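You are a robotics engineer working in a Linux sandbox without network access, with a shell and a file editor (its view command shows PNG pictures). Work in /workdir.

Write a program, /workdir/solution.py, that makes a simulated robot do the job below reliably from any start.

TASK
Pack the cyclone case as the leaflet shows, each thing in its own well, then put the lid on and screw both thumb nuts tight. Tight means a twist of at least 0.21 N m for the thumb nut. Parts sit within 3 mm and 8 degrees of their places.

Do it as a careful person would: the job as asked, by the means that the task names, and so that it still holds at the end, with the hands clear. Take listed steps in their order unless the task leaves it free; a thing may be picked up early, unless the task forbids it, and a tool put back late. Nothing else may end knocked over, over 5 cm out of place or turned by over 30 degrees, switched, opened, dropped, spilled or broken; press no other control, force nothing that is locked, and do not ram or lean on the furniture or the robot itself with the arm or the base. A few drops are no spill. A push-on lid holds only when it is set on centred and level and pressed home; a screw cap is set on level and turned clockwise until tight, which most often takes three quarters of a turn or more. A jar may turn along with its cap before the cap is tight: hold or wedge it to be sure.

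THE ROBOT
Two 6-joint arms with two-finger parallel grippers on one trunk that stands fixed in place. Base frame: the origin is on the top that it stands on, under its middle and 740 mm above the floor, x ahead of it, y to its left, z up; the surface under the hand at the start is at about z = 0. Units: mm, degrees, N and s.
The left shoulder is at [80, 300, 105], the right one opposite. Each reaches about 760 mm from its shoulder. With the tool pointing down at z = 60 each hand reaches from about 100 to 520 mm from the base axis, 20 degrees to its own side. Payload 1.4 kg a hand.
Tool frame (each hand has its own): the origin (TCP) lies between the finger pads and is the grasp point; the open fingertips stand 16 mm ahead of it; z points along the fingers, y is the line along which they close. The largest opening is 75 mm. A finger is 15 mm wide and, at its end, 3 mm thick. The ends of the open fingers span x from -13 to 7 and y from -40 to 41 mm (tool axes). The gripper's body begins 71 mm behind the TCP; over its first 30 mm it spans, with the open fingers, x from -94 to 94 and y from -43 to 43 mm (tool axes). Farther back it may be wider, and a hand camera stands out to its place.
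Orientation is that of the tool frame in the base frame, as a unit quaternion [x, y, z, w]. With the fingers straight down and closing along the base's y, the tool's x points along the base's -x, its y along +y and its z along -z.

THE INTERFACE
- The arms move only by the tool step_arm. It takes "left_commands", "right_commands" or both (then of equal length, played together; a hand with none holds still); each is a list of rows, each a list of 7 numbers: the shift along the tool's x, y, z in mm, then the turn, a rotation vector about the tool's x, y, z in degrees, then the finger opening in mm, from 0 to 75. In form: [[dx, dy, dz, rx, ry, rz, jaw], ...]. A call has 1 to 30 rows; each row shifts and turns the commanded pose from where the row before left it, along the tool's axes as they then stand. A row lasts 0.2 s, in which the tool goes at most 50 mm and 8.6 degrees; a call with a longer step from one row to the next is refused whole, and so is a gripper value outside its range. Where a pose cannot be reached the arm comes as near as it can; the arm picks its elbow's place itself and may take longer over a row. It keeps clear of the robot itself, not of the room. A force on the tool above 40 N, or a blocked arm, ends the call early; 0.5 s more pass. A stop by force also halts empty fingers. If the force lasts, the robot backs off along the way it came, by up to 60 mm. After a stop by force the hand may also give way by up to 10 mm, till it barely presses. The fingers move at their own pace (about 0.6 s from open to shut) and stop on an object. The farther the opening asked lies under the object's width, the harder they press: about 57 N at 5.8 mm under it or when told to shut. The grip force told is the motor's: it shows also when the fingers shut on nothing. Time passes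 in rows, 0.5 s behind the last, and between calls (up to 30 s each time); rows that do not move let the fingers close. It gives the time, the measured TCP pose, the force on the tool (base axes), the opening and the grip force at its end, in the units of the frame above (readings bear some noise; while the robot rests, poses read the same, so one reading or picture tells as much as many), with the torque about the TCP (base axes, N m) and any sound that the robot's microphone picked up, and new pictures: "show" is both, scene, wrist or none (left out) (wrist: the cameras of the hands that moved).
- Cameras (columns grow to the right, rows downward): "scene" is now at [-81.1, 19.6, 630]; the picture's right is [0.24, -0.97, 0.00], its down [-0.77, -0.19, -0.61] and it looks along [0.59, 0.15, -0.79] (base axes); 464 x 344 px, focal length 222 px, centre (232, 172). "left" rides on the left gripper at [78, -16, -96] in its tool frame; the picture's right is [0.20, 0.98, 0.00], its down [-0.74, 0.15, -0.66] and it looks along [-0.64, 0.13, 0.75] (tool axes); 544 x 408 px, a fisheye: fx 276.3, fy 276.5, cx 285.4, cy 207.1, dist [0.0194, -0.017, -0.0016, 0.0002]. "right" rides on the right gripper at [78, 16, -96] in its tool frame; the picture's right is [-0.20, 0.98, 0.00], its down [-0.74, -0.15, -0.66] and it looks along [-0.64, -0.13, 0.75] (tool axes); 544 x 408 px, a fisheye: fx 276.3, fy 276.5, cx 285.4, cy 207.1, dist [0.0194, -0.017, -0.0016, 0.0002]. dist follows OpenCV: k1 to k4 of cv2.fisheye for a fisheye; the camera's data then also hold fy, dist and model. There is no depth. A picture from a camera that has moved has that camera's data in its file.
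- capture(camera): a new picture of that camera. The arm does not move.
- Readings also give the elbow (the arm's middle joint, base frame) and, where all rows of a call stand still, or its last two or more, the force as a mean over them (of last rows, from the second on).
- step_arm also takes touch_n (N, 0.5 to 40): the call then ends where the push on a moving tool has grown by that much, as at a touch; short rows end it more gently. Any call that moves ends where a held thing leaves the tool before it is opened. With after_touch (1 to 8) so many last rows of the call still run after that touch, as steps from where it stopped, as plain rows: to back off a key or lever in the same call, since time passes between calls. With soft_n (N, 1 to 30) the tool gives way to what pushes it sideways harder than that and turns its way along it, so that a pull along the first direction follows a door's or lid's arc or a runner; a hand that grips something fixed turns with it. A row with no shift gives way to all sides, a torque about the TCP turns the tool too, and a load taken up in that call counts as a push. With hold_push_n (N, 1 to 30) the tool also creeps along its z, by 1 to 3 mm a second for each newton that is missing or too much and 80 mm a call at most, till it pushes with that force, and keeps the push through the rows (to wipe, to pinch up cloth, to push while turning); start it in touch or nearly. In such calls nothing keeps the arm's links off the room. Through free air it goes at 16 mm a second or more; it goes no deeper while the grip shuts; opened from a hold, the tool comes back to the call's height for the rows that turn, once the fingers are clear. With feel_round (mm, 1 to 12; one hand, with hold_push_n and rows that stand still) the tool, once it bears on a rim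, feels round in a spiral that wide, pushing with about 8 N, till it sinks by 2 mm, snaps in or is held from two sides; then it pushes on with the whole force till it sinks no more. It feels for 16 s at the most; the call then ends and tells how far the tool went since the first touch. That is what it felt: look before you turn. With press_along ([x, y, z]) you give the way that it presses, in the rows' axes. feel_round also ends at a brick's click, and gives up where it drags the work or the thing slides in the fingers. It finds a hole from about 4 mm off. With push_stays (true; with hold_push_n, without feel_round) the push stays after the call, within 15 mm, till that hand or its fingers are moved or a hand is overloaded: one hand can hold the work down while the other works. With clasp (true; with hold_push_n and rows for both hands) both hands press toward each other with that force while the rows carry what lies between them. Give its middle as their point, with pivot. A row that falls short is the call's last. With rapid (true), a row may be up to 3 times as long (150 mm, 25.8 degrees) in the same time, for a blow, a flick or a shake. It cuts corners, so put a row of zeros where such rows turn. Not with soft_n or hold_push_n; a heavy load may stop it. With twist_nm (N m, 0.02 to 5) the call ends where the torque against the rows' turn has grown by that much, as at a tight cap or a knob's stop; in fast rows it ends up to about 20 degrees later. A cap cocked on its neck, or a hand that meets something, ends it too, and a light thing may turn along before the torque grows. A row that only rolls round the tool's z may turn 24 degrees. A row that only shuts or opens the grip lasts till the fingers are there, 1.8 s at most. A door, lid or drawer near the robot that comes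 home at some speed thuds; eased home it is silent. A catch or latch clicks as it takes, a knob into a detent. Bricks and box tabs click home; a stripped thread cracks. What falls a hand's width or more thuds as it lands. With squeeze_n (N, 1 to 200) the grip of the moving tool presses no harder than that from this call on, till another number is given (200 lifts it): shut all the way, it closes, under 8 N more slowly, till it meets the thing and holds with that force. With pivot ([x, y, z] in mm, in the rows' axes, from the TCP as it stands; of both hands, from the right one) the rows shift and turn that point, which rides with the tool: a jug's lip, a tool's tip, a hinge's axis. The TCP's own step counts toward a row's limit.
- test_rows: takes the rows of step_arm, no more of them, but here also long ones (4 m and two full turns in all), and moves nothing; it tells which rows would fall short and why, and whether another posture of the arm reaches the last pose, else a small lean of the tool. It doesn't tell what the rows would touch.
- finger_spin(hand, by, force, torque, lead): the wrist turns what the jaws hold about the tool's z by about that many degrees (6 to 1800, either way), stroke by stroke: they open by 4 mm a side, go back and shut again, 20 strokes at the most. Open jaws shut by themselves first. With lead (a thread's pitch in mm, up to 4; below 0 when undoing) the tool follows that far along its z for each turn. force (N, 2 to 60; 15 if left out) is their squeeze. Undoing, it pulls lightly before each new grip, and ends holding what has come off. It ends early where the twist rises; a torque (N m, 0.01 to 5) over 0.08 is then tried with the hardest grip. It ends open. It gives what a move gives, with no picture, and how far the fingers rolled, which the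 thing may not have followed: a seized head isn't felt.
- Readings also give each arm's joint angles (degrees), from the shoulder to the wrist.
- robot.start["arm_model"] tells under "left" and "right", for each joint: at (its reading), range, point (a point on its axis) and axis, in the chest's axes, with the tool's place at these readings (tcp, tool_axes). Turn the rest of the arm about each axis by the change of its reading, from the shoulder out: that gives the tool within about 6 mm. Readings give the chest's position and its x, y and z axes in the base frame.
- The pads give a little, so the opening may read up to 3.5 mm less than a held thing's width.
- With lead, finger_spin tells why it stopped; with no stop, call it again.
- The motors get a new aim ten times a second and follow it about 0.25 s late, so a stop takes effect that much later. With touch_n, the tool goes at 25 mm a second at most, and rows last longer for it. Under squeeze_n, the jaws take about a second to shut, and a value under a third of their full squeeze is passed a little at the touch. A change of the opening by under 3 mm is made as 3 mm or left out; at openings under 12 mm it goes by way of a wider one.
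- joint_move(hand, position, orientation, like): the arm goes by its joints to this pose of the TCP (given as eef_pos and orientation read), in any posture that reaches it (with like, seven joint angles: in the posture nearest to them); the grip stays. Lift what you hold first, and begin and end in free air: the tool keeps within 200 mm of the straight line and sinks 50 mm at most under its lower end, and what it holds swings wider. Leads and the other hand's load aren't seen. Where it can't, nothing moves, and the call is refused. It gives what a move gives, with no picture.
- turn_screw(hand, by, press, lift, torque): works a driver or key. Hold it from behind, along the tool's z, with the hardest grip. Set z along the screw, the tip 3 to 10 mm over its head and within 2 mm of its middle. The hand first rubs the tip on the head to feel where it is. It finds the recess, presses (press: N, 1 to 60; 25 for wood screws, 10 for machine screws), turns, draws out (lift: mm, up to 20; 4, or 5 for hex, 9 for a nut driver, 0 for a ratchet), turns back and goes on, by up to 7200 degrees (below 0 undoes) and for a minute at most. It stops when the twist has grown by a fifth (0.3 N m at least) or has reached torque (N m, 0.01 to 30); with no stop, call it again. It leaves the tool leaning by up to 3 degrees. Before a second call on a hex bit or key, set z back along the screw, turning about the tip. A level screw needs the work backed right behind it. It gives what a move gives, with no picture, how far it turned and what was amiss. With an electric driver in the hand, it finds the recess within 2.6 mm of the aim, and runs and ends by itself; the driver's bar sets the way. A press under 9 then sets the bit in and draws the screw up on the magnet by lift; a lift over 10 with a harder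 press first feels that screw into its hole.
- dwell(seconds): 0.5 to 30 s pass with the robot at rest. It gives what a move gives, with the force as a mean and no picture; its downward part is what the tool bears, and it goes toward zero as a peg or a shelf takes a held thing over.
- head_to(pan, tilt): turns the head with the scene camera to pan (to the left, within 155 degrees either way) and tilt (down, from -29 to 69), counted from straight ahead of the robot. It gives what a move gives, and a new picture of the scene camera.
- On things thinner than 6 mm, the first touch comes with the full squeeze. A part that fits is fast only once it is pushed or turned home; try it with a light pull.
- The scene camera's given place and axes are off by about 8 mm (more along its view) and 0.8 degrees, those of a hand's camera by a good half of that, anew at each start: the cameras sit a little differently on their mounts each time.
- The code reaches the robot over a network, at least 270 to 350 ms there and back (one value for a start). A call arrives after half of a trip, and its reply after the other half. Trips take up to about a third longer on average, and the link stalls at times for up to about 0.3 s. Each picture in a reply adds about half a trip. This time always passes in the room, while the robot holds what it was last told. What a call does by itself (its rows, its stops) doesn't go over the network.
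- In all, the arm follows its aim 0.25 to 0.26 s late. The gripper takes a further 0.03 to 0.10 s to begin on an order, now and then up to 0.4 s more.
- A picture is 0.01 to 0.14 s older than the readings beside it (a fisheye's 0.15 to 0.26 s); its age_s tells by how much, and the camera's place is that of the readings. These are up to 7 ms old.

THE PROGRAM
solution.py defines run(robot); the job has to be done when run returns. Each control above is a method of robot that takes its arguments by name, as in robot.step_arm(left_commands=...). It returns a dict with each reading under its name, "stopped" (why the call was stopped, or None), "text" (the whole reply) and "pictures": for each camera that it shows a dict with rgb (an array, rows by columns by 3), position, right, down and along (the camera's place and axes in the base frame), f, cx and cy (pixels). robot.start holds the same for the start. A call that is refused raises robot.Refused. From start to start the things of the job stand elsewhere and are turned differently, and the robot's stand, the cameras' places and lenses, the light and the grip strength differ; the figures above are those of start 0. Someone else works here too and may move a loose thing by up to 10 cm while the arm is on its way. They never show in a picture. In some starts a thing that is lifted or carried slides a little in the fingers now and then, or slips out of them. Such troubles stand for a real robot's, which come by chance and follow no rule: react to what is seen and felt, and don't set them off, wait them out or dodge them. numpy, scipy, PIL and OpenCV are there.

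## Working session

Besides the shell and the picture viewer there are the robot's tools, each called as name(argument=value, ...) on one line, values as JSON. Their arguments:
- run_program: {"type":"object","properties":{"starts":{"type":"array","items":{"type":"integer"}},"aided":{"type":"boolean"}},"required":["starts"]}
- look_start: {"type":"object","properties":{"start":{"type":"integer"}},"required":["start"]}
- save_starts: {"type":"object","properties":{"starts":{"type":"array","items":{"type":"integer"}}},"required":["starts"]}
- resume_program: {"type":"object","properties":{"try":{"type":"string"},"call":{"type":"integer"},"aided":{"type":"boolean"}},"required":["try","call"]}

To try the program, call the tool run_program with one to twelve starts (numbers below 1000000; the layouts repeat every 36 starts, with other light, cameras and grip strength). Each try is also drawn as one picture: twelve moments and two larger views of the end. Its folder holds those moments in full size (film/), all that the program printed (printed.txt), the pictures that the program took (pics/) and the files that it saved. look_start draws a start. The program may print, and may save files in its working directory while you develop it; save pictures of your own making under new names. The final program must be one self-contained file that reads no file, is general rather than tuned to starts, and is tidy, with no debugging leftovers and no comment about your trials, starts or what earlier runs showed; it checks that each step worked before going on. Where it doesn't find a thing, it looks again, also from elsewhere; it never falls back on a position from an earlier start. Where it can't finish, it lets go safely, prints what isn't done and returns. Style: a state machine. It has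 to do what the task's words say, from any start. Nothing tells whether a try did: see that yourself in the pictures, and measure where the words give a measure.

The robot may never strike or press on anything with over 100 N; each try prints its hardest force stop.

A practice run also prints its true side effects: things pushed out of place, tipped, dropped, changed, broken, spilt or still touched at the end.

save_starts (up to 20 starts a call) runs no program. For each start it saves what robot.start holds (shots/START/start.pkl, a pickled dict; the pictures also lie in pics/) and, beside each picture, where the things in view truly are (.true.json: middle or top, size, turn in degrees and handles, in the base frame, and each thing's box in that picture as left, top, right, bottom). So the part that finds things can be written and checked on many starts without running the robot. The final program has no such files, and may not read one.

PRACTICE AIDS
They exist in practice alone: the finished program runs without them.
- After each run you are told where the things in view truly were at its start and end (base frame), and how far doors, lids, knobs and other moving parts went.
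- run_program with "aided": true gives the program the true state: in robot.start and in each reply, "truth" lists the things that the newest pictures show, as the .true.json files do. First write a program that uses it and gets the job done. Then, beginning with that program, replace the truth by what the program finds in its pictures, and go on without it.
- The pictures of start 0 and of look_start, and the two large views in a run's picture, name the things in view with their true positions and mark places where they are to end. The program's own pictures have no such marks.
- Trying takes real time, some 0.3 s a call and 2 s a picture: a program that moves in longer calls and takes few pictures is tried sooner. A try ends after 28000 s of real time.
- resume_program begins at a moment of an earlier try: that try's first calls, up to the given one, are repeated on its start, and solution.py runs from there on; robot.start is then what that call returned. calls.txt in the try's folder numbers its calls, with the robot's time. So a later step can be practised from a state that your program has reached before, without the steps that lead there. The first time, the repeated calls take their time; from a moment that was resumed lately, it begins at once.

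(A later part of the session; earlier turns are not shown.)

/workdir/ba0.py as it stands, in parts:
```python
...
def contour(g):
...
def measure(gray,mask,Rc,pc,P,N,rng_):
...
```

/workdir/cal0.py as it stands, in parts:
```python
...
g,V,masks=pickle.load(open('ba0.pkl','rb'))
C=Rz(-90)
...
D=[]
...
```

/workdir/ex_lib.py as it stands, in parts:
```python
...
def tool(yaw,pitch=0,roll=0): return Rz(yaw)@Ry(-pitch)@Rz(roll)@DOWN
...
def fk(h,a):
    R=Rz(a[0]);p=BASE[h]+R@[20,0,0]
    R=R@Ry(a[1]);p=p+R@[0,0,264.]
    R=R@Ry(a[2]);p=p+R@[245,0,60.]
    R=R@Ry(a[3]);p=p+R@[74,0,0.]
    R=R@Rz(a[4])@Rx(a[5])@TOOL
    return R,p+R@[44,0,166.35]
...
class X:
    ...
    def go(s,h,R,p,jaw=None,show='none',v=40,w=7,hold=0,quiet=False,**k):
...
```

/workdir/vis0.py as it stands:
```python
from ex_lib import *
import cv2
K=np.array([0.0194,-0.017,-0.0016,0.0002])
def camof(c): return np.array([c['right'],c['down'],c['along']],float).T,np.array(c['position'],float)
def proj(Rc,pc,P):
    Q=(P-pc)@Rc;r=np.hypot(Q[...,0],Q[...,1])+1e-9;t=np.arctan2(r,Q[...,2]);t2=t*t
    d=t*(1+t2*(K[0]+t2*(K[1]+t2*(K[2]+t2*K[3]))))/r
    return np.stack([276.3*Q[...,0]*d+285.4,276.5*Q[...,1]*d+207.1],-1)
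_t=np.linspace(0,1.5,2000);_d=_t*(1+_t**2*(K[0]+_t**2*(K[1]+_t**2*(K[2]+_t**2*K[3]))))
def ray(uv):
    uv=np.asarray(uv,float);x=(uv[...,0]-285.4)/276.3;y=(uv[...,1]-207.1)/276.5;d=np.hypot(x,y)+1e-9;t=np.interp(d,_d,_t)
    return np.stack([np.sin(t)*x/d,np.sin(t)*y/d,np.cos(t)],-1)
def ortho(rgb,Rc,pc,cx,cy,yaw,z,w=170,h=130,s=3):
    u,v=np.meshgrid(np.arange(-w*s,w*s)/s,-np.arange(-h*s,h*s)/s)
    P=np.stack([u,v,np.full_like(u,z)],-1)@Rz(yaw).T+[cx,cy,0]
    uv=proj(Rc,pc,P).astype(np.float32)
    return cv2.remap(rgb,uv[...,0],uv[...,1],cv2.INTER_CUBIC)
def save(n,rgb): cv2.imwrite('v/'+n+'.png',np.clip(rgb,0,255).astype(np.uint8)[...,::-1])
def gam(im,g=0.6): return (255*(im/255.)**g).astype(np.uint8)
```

View /workdir/v/a.png

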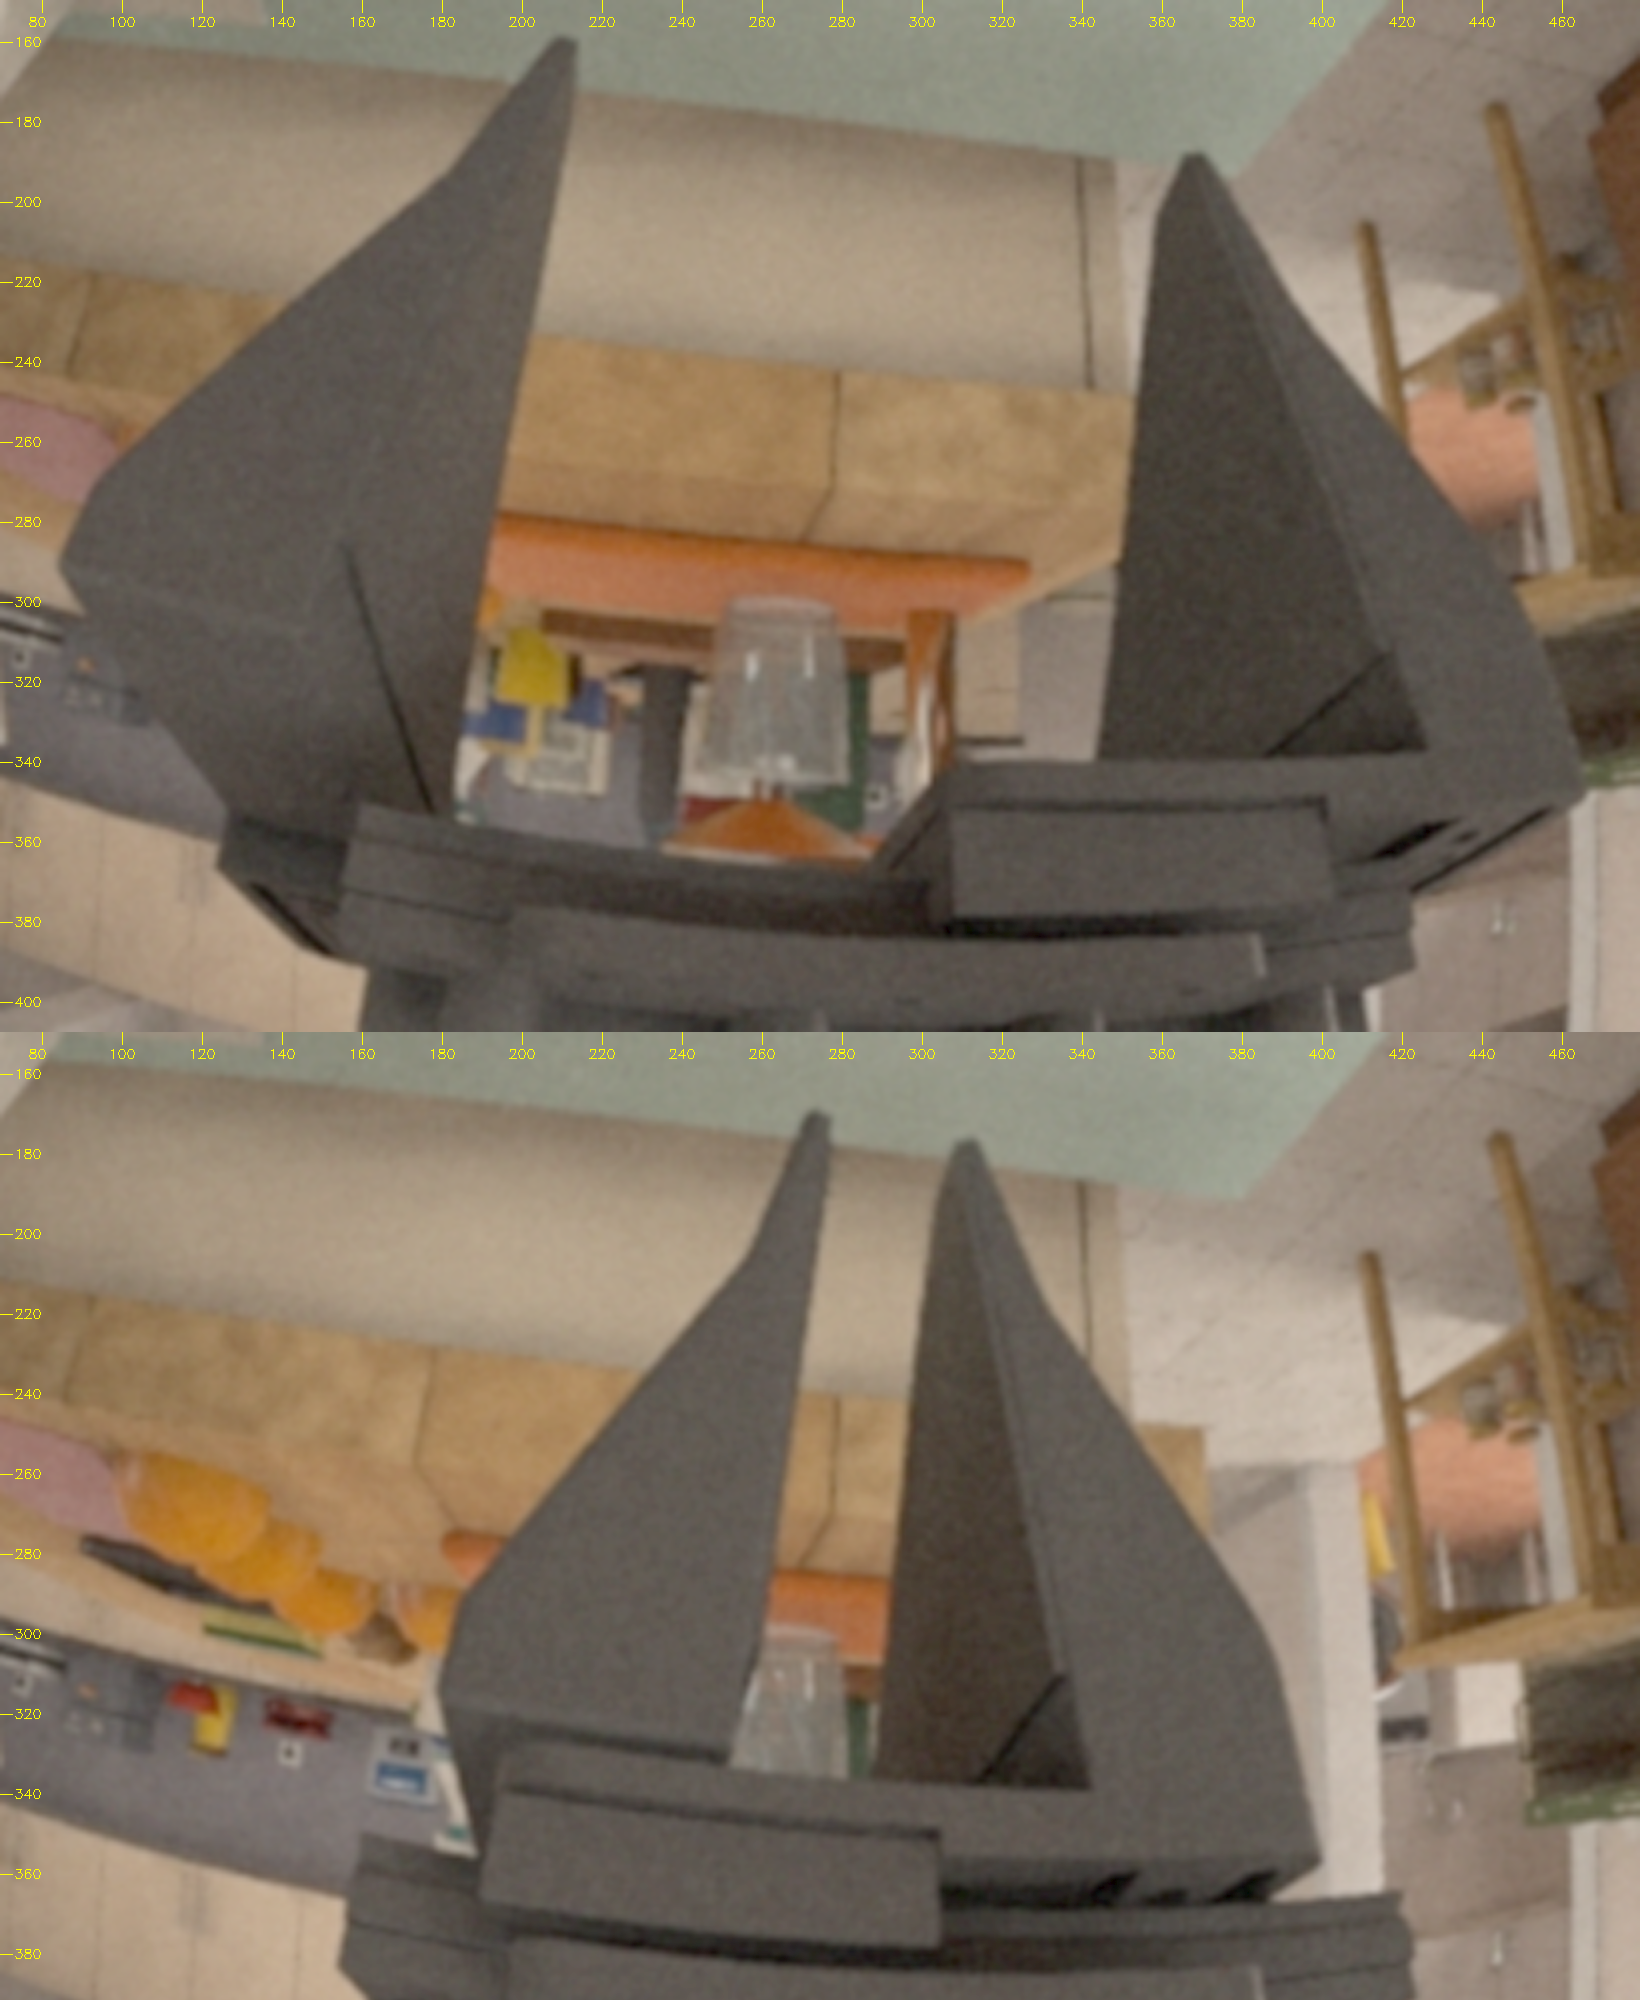

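```bash
cd /workdir; cat > t.py <<'E'
from vis0 import *
Rm=np.array([[.203,.979,0],[0,0,0],[-.643,.133,.754]]);Rm[1]=np.cross(Rm[2],Rm[0]);u,_,vt=np.linalg.svd(Rm.T);Rm=u@vt;pm=np.array([78.2,-15.8,-96.2])
def tri(a,b,s):
    A=np.zeros((3,3));B=np.zeros(3);o=[]
    for uv,w in((a,75),(b,15)):
        d=Rm@ray(uv);c=pm-[0,s*w/2,0];M=np.eye(3)-np.outer(d,d);A+=M;B+=M@c;o.append((M,c))
    X=np.linalg.solve(A,B);return X,np.linalg.norm(o[0][0]@(X-o[0][1]))
for n,a,b,s in[('tip in',(213.3,160),(276.7,170.3),-1),('tip out',(208.8,158.8),(272,169),-1),('kink',(182.5,192),(256.5,206),-1),('sh1',(92,272),(184.5,291),-1),('sh2',(84,291),(179.5,313),-1),
 ('tip in',(366,188),(309,176.5),1),('tip out',(370.5,188),(313,176.5),1),('back',(359,203),(304,190),1),('kink',(393,225),(331,218),1),('sh',(450,302),(388,305),1),('base',(465.5,348),(400,357),1),('rack',(308,339.5),(196,326.5),1),('infront',(426,336.5),(342,338.5),1),('slit',(416.5,313),(335,310),1)]:
    print(s,n,*tri(a,b,s))
E
python3 t.py; python3 - <<'E'
import sys;sys.path.insert(0,'/workdir')
from vis0 import *
L=pickle.load(open('runs/007_start3/log.pkl','rb'))
I=[e['r']['pictures'] for e in L if 'left' in e['r']['pictures']]
a=[cv2.resize(I[k]['left']['rgb'][::-1,::-1][30:300,170:370],None,fx=3,fy=3,interpolation=cv2.INTER_CUBIC) for k in (5,7)]
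a.append(cv2.resize(I[8]['scene']['rgb'][0:135,150:290],None,fx=6,fy=6,interpolation=cv2.INTER_CUBIC))
save('a',gam(np.hstack(a),.6))
E
```

```text
-1 tip in [ 7.67  2.16 11.72] 0.035307436330852746
-1 tip out [ 7.71 -0.09 12.09] 0.04002194583460458
-1 kink [  7.19  -5.07 -14.25] 0.4673934684494485
-1 sh1 [  9.19 -22.74 -57.95] 0.2810715561574345
-1 sh2 [  8.78 -22.73 -64.71] 0.219052369690177
1 tip in [ 6.82  2.94 12.1 ] 0.20185930004301822
1 tip out [ 8.4   4.37 10.39] 0.14931721231755063
1 back [-1.82  2.44 11.3 ] 0.8789175665383641
1 kink [  5.48  11.3  -12.48] 0.5408600605982438
1 sh [  4.24  28.41 -51.86] 0.5644587596908868
1 base [  4.99  27.95 -72.1 ] 0.10302613299905529
1 rack [  8.68 -32.65 -67.57] 0.07640954429689982
1 infront [  8.53   7.38 -67.01] 0.075774498681338
1 slit [  8.48   6.2  -57.84] 0.2076280714621118
```

View /workdir/v/a.png

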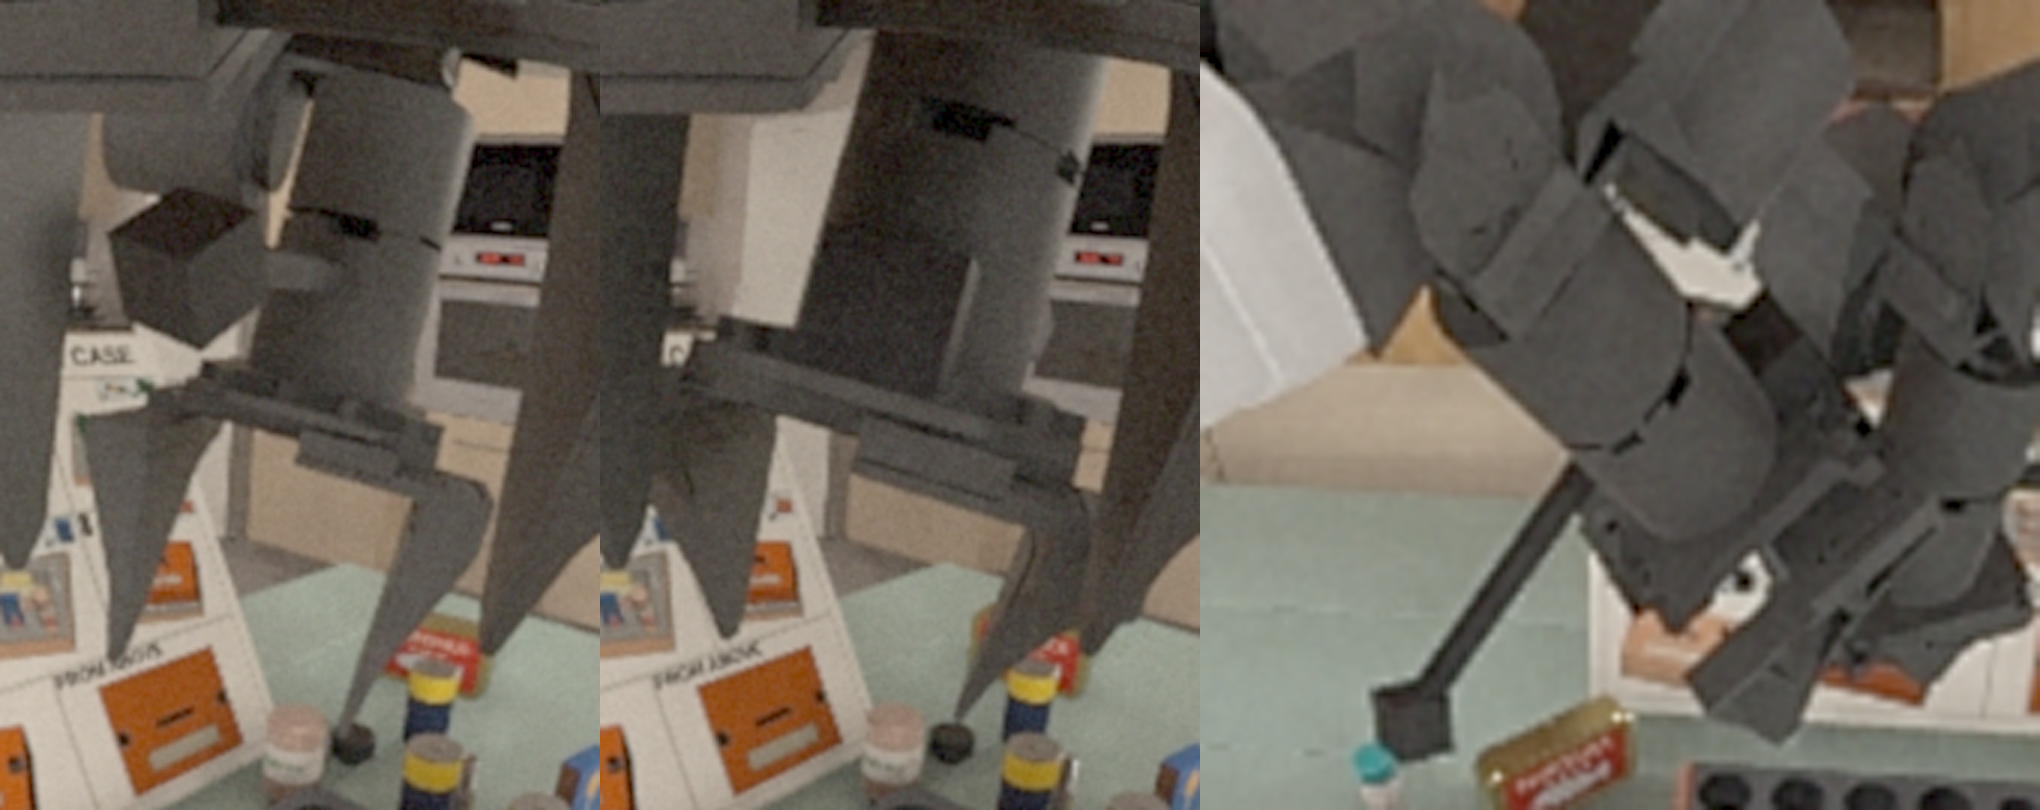

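```bash
cd /workdir; cat > ba1.py <<'E'
from ba0 import *
exec(open('cal0.py').read().split('def model')[0])
import sys
G=[cv2.GaussianBlur(e['r']['pictures'][e['h']]['rgb'].astype(np.float32).mean(-1),(0,0),.7)/35 for e in L]
P,N,I=contour(g);Ms=[measure(gr,masks[e['h']],*v,P,N,2.5) for gr,e,v in zip(G,L,V)]
for k,M in enumerate(Ms): M[2][I==15]=False
use=[k for k in range(len(L)) if k not in(10,11)]
def model(x,d):
    h,a,G,Rc,pc,Rt,pt,R,p,lag=d;k=0 if h=='left' else 1;y=x[k*36:36+k*36]
    R0,p0=fk(h,a);R1,p1=fk(h,a+y[:6]+y[12:18]*G+y[18:24]*np.tanh(G/.03)+y[24:30]*np.sin(np.radians(a))+y[30:36]*np.cos(np.radians(a)))
    Rm=R0.T@Rc@Rot.from_rotvec(y[6:9],degrees=True).as_matrix();pm=R0.T@(pc-p0)+y[9:12]
    return R1@Rm,p1+R1@pm
def f(x,full=False):
    P,N,I=contour(g+x[:54]);P=P@C.T+[350,20,40+x[54]];o=[]
    for k in use:
        m,n,gd,b=Ms[k];o.append(((proj(*model(x[56:],D[k]),P[gd])-m[gd])*n[gd]).sum(1)+x[55])
    if full: return o
    return np.concatenate(o+[x/sig*.3])
for name,sg,sl,ss in(('offs',1e-4,1e-4,1e-4),('grav',.5,1e-4,1e-4),('play',.5,1,1e-4),('sin',.5,1,1)):
    sig=np.r_[[5]*54,10,1,np.tile([5]*6+[1]*3+[5]*3+[sg]*6+[sl]*6+[ss]*12,2)]
    x=np.zeros(len(sig))
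    for fs in(5,.5): x=least_squares(f,x,loss='soft_l1',f_scale=fs,x_scale=sig,max_nfev=12).x
    print(name,'z,bias',x[54:56],'med',np.median(abs(np.concatenate(f(x,True)))),np.array([np.median(abs(o)) for o in f(x,True)]));print(x[56:].reshape(2,6,6).transpose(1,0,2).reshape(6,12))
    gg=g+x[:54];print(gg[:30].reshape(-1,3).T);print(gg[30:50].reshape(-1,4).T)
E
time python3 ba1.py
```

```text
offs z,bias [-0.55 -0.19] med 0.44969751469756175 [0.79 0.79 0.76 0.46 0.3  0.9  0.35 0.3  0.39 0.24 0.89 0.23 0.28 0.31 0.33 0.25 0.39 0.75 0.96 0.56 0.39 0.24 0.41 0.6  0.84 0.42]
[[  0.04   0.63  -0.04  -2.61  -0.92   3.83   0.15   0.73  -0.9   -1.31   0.43  19.15]
 [ -0.63   1.98  -2.3    4.33 -12.55  -1.71  -0.43  10.98 -11.7    2.48 -38.2    4.4 ]
 [  0.     0.    -0.    -0.     0.     0.    -0.     0.    -0.    -0.    -0.     0.  ]
 [ -0.     0.    -0.    -0.     0.     0.     0.     0.    -0.    -0.    -0.     0.  ]
 [ -0.     0.    -0.     0.    -0.    -0.     0.     0.    -0.    -0.     0.    -0.  ]
 [ -0.    -0.    -0.    -0.    -0.     0.    -0.    -0.    -0.     0.     0.     0.  ]]
[[-112.8   -69.09  -25.26   18.6    61.44  105.05 -108.92  -61.7   -14.51  100.72]
 [  77.79   77.57   77.52   77.27   77.1    76.87  -62.74  -62.81  -62.91  -63.22]
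 [  16.87   16.94   16.92   16.91   12.44   14.42   15.75   15.75   15.71   18.61]]
[[-59.34  54.33 -57.56  54.53  41.61]
 [ 28.45  27.97 -17.11 -17.4  -63.1 ]
 [ 48.6   50.47  51.81  51.79  19.27]
 [ 14.58  15.6   12.66  12.66   8.71]]
grav z,bias [-8.3  -0.19] med 0.38832545171075405 [0.59 0.53 0.53 0.36 0.35 1.09 0.29 0.21 0.37 0.23 0.84 0.19 0.23 0.42 0.47 0.28 0.36 0.46 1.1  0.29 0.32 0.27 0.3  0.46 0.56 0.39]
[[  0.08  -2.59   1.9   -3.29  -0.83   0.71   0.4   -1.72   2.45  -2.89   0.63  16.83]
 [ -0.13  -0.04   0.02   3.88  -5.32   9.02  -0.3    8.76 -10.45   2.68 -29.96  11.81]
 [  0.     0.21  -0.06   1.44   5.5    3.38   0.     0.14  -0.27   1.11   3.51   1.07]
 [  0.    -0.     0.     0.     0.     0.     0.    -0.     0.    -0.    -0.     0.  ]
 [  0.    -0.    -0.     0.    -0.    -0.     0.     0.    -0.    -0.    -0.    -0.  ]
 [  0.     0.     0.    -0.    -0.     0.    -0.    -0.    -0.     0.     0.     0.  ]]
[[-114.89  -71.36  -27.61   16.17   58.95  102.67 -110.66  -63.69  -16.66   98.58]
 [  75.71   75.76   75.88   75.85   75.84   75.83  -64.54  -64.5   -64.47  -64.46]
 [  16.82   16.91   16.9    16.91   12.44   14.43   15.69   15.7    15.69   18.63]]
[[-61.48  52.02 -59.62  52.26  39.4 ]
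 [ 26.63  26.68 -18.84 -18.74 -64.48]
 [ 48.48  50.49  51.63  51.78  19.25]
 [ 14.54  15.6   12.64  12.67   8.7 ]]
play z,bias [-7.35 -0.19] med 0.37512168344203084 [0.63 0.6  0.49 0.35 0.32 1.07 0.27 0.2  0.35 0.26 0.86 0.2  0.26 0.42 0.49 0.27 0.34 0.5  1.16 0.32 0.3  0.27 0.3  0.33 0.42 0.37]
[[  0.09  -2.67   1.68  -3.85  -0.81  -1.17   0.41  -1.05   2.67  -2.82   0.56  10.8 ]
 [ -0.04  -1.29   1.44   4.5   -1.06   9.5   -0.34   4.72  -5.62   3.87 -16.72   9.36]
 [  0.     0.21  -0.06   1.54  -0.7    0.     0.     0.11  -0.38   0.88   2.64   0.01]
 [ -0.    -0.1    0.07   0.72   0.35   0.67  -0.    -0.05   0.1   -0.07  -0.02   1.96]
 [  0.    -0.    -0.     0.    -0.     0.     0.     0.    -0.    -0.    -0.    -0.  ]
 [  0.     0.     0.    -0.    -0.     0.    -0.    -0.    -0.     0.     0.     0.  ]]
[[-115.14  -71.59  -27.79   16.02   58.82  102.58 -110.84  -63.91  -16.87   98.45]
 [  76.05   76.13   76.28   76.26   76.25   76.28  -64.26  -64.24  -64.25  -64.2 ]
 [  16.84   16.94   16.93   16.93   12.46   14.48   15.7    15.71   15.7    18.64]]
[[-61.69  51.88 -59.84  52.12  39.24]
 [ 26.92  27.   -18.57 -18.47 -64.24]
 [ 48.52  50.55  51.67  51.81  19.25]
 [ 14.57  15.63  12.65  12.68   8.7 ]]
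sin z,bias [-15.86  -0.21] med 0.31514182719990325 [0.32 0.38 0.29 0.26 0.44 0.73 0.46 0.22 0.31 0.3  0.53 0.25 0.22 0.36 0.28 0.2  0.27 0.4  1.05 0.3  0.23 0.23 0.22 0.2  0.43 0.41]
[[  1.73   6.12  -3.91  -4.19   1.48  -2.14   3.93  -0.95   3.68   5.75  -4.88  16.62]
 [ -0.17  -1.9    2.03   3.62   1.2   14.64  -0.01   8.16  -9.86   1.13 -27.72  39.04]
 [  0.    -0.77   1.09   0.58  -8.78   0.01  -0.    -0.56  -0.83   1.64  -0.38   0.01]
 [  0.     0.22  -0.15   2.78   0.39   0.95  -0.    -0.04   0.13   0.25  -0.29   1.04]
 [  1.12   5.02  -1.76  -2.97  -6.14   0.1   -2.41   5.29  -0.89  -6.47  -8.68  -0.32]
 [ -1.52  -3.9    1.44   0.04  -2.17   0.07  -2.35   2.07  -1.71   3.58   4.87  -0.04]]
[[-112.93  -69.78  -26.38   17.03   59.51  102.92 -108.81  -62.35  -15.8    98.55]
 [  75.41   75.48   75.49   75.47   75.47   75.44  -63.79  -63.87  -63.98  -64.15]
 [  16.76   16.84   16.82   16.82   12.4    14.39   15.54   15.57   15.58   18.51]]
[[-60.02  52.55 -58.25  52.67  39.81]
 [ 26.56  26.52 -18.59 -18.64 -64.1 ]
 [ 48.08  50.17  51.16  51.42  19.13]
 [ 14.48  15.54  12.56  12.62   8.65]]
real	0m51.397s
user	1m5.810s
sys	0m0.332s
```

```bash
cd /workdir; python3 - <<'E'
import json,os,numpy as np
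ss=sorted(int(s) for s in os.listdir('shots') if os.path.exists(f'shots/{s}/start.pkl'))
o={}
for s in ss:
    T=json.load(open(f'shots/{s}/pics/000_scene.true.json'))['things'];cy=T[0]['yaw']
    k={}
    for t in T[1:]:
        if t['size'][0]!=t['size'][1]:
            k[t['name']]=k.get(t['name'],0)+1;o.setdefault((t['name'],k[t['name']]),[]).append(int((t['yaw']-cy+180)%360-180))
for k,v in o.items(): print(k,sorted(v))
E
cat > ex1.py <<'E'
def run(robot):
    x=X(robot)
    x.go('left',tool(60,20),[200,560,170],quiet=True)
    x.go('right',tool(0,20),[420,-280,200],quiet=True)
    for R,p in ((tool(0,25),[560,-215,215]),(tool(0,25),[560,-130,215]),(tool(0,25),[520,30,130])):
        x.go('right',R,p,hold=2,show='wrist',quiet=True)
    x.go('right',tool(0,20),[420,-280,200],quiet=True)
    for R,p in ((tool(-50,0,0),[230,-340,100]),(tool(0,0,90),[240,-290,100]),(tool(0,0,-90),[240,-290,100]),(tool(0,0,-90),[330,-330,100]),(tool(0,0,90),[330,-330,100]),(tool(0,0,0),[420,-330,75])):
        x.go('right',R,p,hold=2,show='wrist',quiet=True)
    x.go('right',tool(-60,20),[200,-560,170],quiet=True)
    for R,p in ((tool(0,0,0),[270,290,135]),(tool(0,0,-90),[270,290,135]),(tool(0,0,0),[390,220,100]),(tool(-40,0,0),[340,110,100])):
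        x.go('left',R,p,hold=2,show='wrist',quiet=True)
    x.go('left',tool(80,20),[120,600,170],quiet=True,show='scene')
    x.save()
E
cat ex_lib.py ex1.py > solution.py
```

```text
('pocket radio', 1) [-2, 63, 70, 70, 78, 78, 78, 79, 79, 84, 84, 85, 86, 86, 90, 90, 90, 91, 92, 93, 94, 95, 97, 98, 103, 103, 103, 104, 104, 104, 105, 108, 117, 178]
('pocket torch', 1) [-176, -163, -154, 15, 21, 31, 81, 82, 84, 85, 86, 86, 87, 88, 88, 90, 90, 90, 90, 90, 90, 90, 90, 90, 90, 90, 90, 90, 91, 92, 92, 92, 93, 154]
('flat sardine tin', 1) [-180, -146, -143, -123, -115, -105, -99, -60, -5, -3, -1, 0, 0, 0, 0, 0, 1, 1, 3, 5, 5, 5, 5, 6, 14, 38, 59, 118, 121, 150, 164, 166, 168, 175]
('flat sardine tin', 2) [-79, -64, -20, -16, -13, -9, -5, -2, -2, -1, -1, -1, 0, 0, 0, 0, 0, 0, 0, 0, 0, 0, 0, 0, 0, 0, 0, 0, 0, 1, 6, 8, 15, 19]
('storm matchbox', 1) [-175, -173, -161, -160, -129, -116, -107, -51, -15, -14, -12, -4, 0, 0, 0, 3, 8, 12, 16, 52, 63, 65, 73, 79, 90, 95, 105, 122, 140, 150, 151, 163, 172, 179]
```

run_program(starts=[111], aided=true)

```text
start 111: the program ran to its end; ended at 54 s after 15 calls; force stops 0; side effects: none; picture: runs/008_start111/film.png
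truly, at the start (base frame, mm): cyclone case middle [350.0, -80.0, 51.0], turned -90.0 degrees; large battery middle [399.0, -269.0, 31.0], turned 40.0 degrees; large battery middle [454.0, -367.0, 31.0], turned -36.0 degrees; large battery middle [325.0, -250.0, 31.0], turned -90.0 degrees; large battery middle [197.0, -161.0, 31.0], turned -100.0 degrees; tablet tube middle [410.0, 241.0, 33.0], turned 175.0 degrees; antiseptic flask middle [355.0, 93.0, 33.0], turned 6.0 degrees; pocket radio middle [232.0, -305.0, 31.0], turned 2.0 degrees; pocket torch middle [235.0, -259.0, 15.0], turned 0.0 degrees; flat sardine tin middle [443.0, 139.0, 30.0], turned -52.0 degrees; flat sardine tin middle [501.0, -455.0, 30.0], turned -169.0 degrees; storm candle middle [210.0, -3.0, 29.0], turned -111.0 degrees; storm candle middle [284.0, 94.0, 29.0], turned -86.0 degrees; storm candle middle [217.0, 58.0, 29.0], turned -99.0 degrees; storm matchbox middle [325.0, -330.0, 27.0], turned -105.0 degrees; bandage roll middle [485.0, -250.0, 27.0], turned -178.0 degrees
truly, at the end (base frame, mm): cyclone case middle [350.0, -80.0, 51.0], turned -90.0 degrees; large battery middle [399.0, -269.0, 31.0], turned 40.0 degrees; large battery middle [454.0, -367.0, 31.0], turned -36.0 degrees; large battery middle [325.0, -250.0, 31.0], turned -90.0 degrees; large battery middle [197.0, -161.0, 31.0], turned -100.0 degrees; tablet tube middle [410.0, 241.0, 33.0], turned 175.0 degrees; antiseptic flask middle [355.0, 93.0, 33.0], turned 6.0 degrees; pocket radio middle [232.0, -305.0, 31.0], turned 2.0 degrees; pocket torch middle [235.0, -259.0, 15.0], turned 0.0 degrees; flat sardine tin middle [443.0, 139.0, 30.0], turned -52.0 degrees; flat sardine tin middle [501.0, -455.0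, 30.0], turned -169.0 degrees; storm candle middle [210.0, -3.0, 29.0], turned -111.0 degrees; storm candle middle [284.0, 94.0, 29.0], turned -86.0 degrees; storm candle middle [217.0, 58.0, 29.0], turned -99.0 degrees; storm matchbox middle [325.0, -330.0, 27.0], turned -105.0 degrees; bandage roll middle [485.0, -250.0, 27.0], turned -178.0 degrees
unreachable [ 560. -215.  215.] None
unreachable [ 560. -130.  215.] None
unreachable [520.  30. 130.] None
```

```bash
cd /workdir; python3 - <<'E'
from vis0 import *
import glob
L=pickle.load(open(glob.glob('runs/*_start111/log.pkl')[0],'rb'))
I=[e['r']['pictures'][e['h']]['rgb'][::-1,::-1] for e in L if e['h'] in e['r']['pictures']]
print(len(I))
I+=[I[0]*0]*3
save('a',gam(np.vstack([np.hstack(I[i*3:i*3+3]) for i in range(5)]),.75))
E
```

```text
10Traceback (most recent call last):
  File "<stdin>", line 7, in <module>
    return _nx.concatenate(arrs, 0, dtype=dtype, casting=casting)
           ~~~~~~~~~~~~~~~^^^^^^^^^^^^^^^^^^^^^^^^^^^^^^^^^^^^^^^
ValueError: all the input array dimensions except for the concatenation axis must match exactly, but along dimension 1, the array at index 0 has size 1632 and the array at index 4 has size 544
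```

View /workdir/v/a.png

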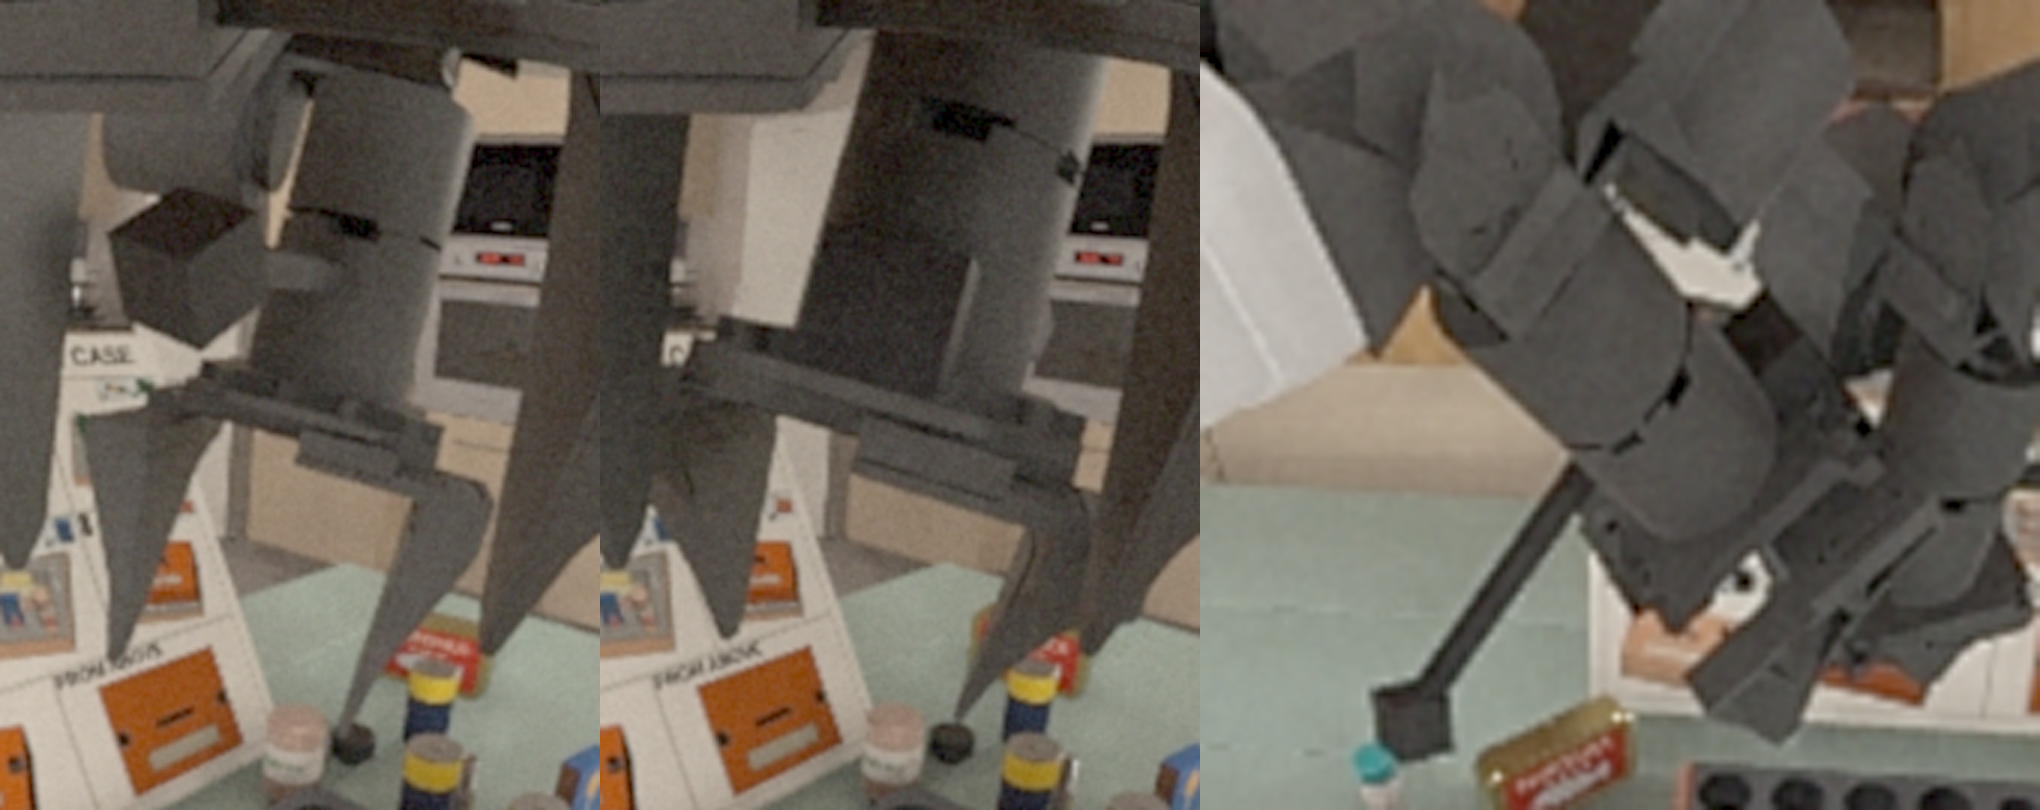

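```bash
cd /workdir; python3 - <<'E'
from vis0 import *
import glob
L=pickle.load(open(glob.glob('runs/*_start111/log.pkl')[0],'rb'))
I=[e['r']['pictures'][e['h']]['rgb'][::-1,::-1] for e in L if e['h'] in e['r']['pictures']]
I=[cv2.resize(i[140:],None,fx=1.5,fy=1.5,interpolation=cv2.INTER_CUBIC) for i in I]
save('a',gam(np.vstack([np.hstack(I[i*2:i*2+2]) for i in range(5)]),.75))
E
```

```text
(no output)
```

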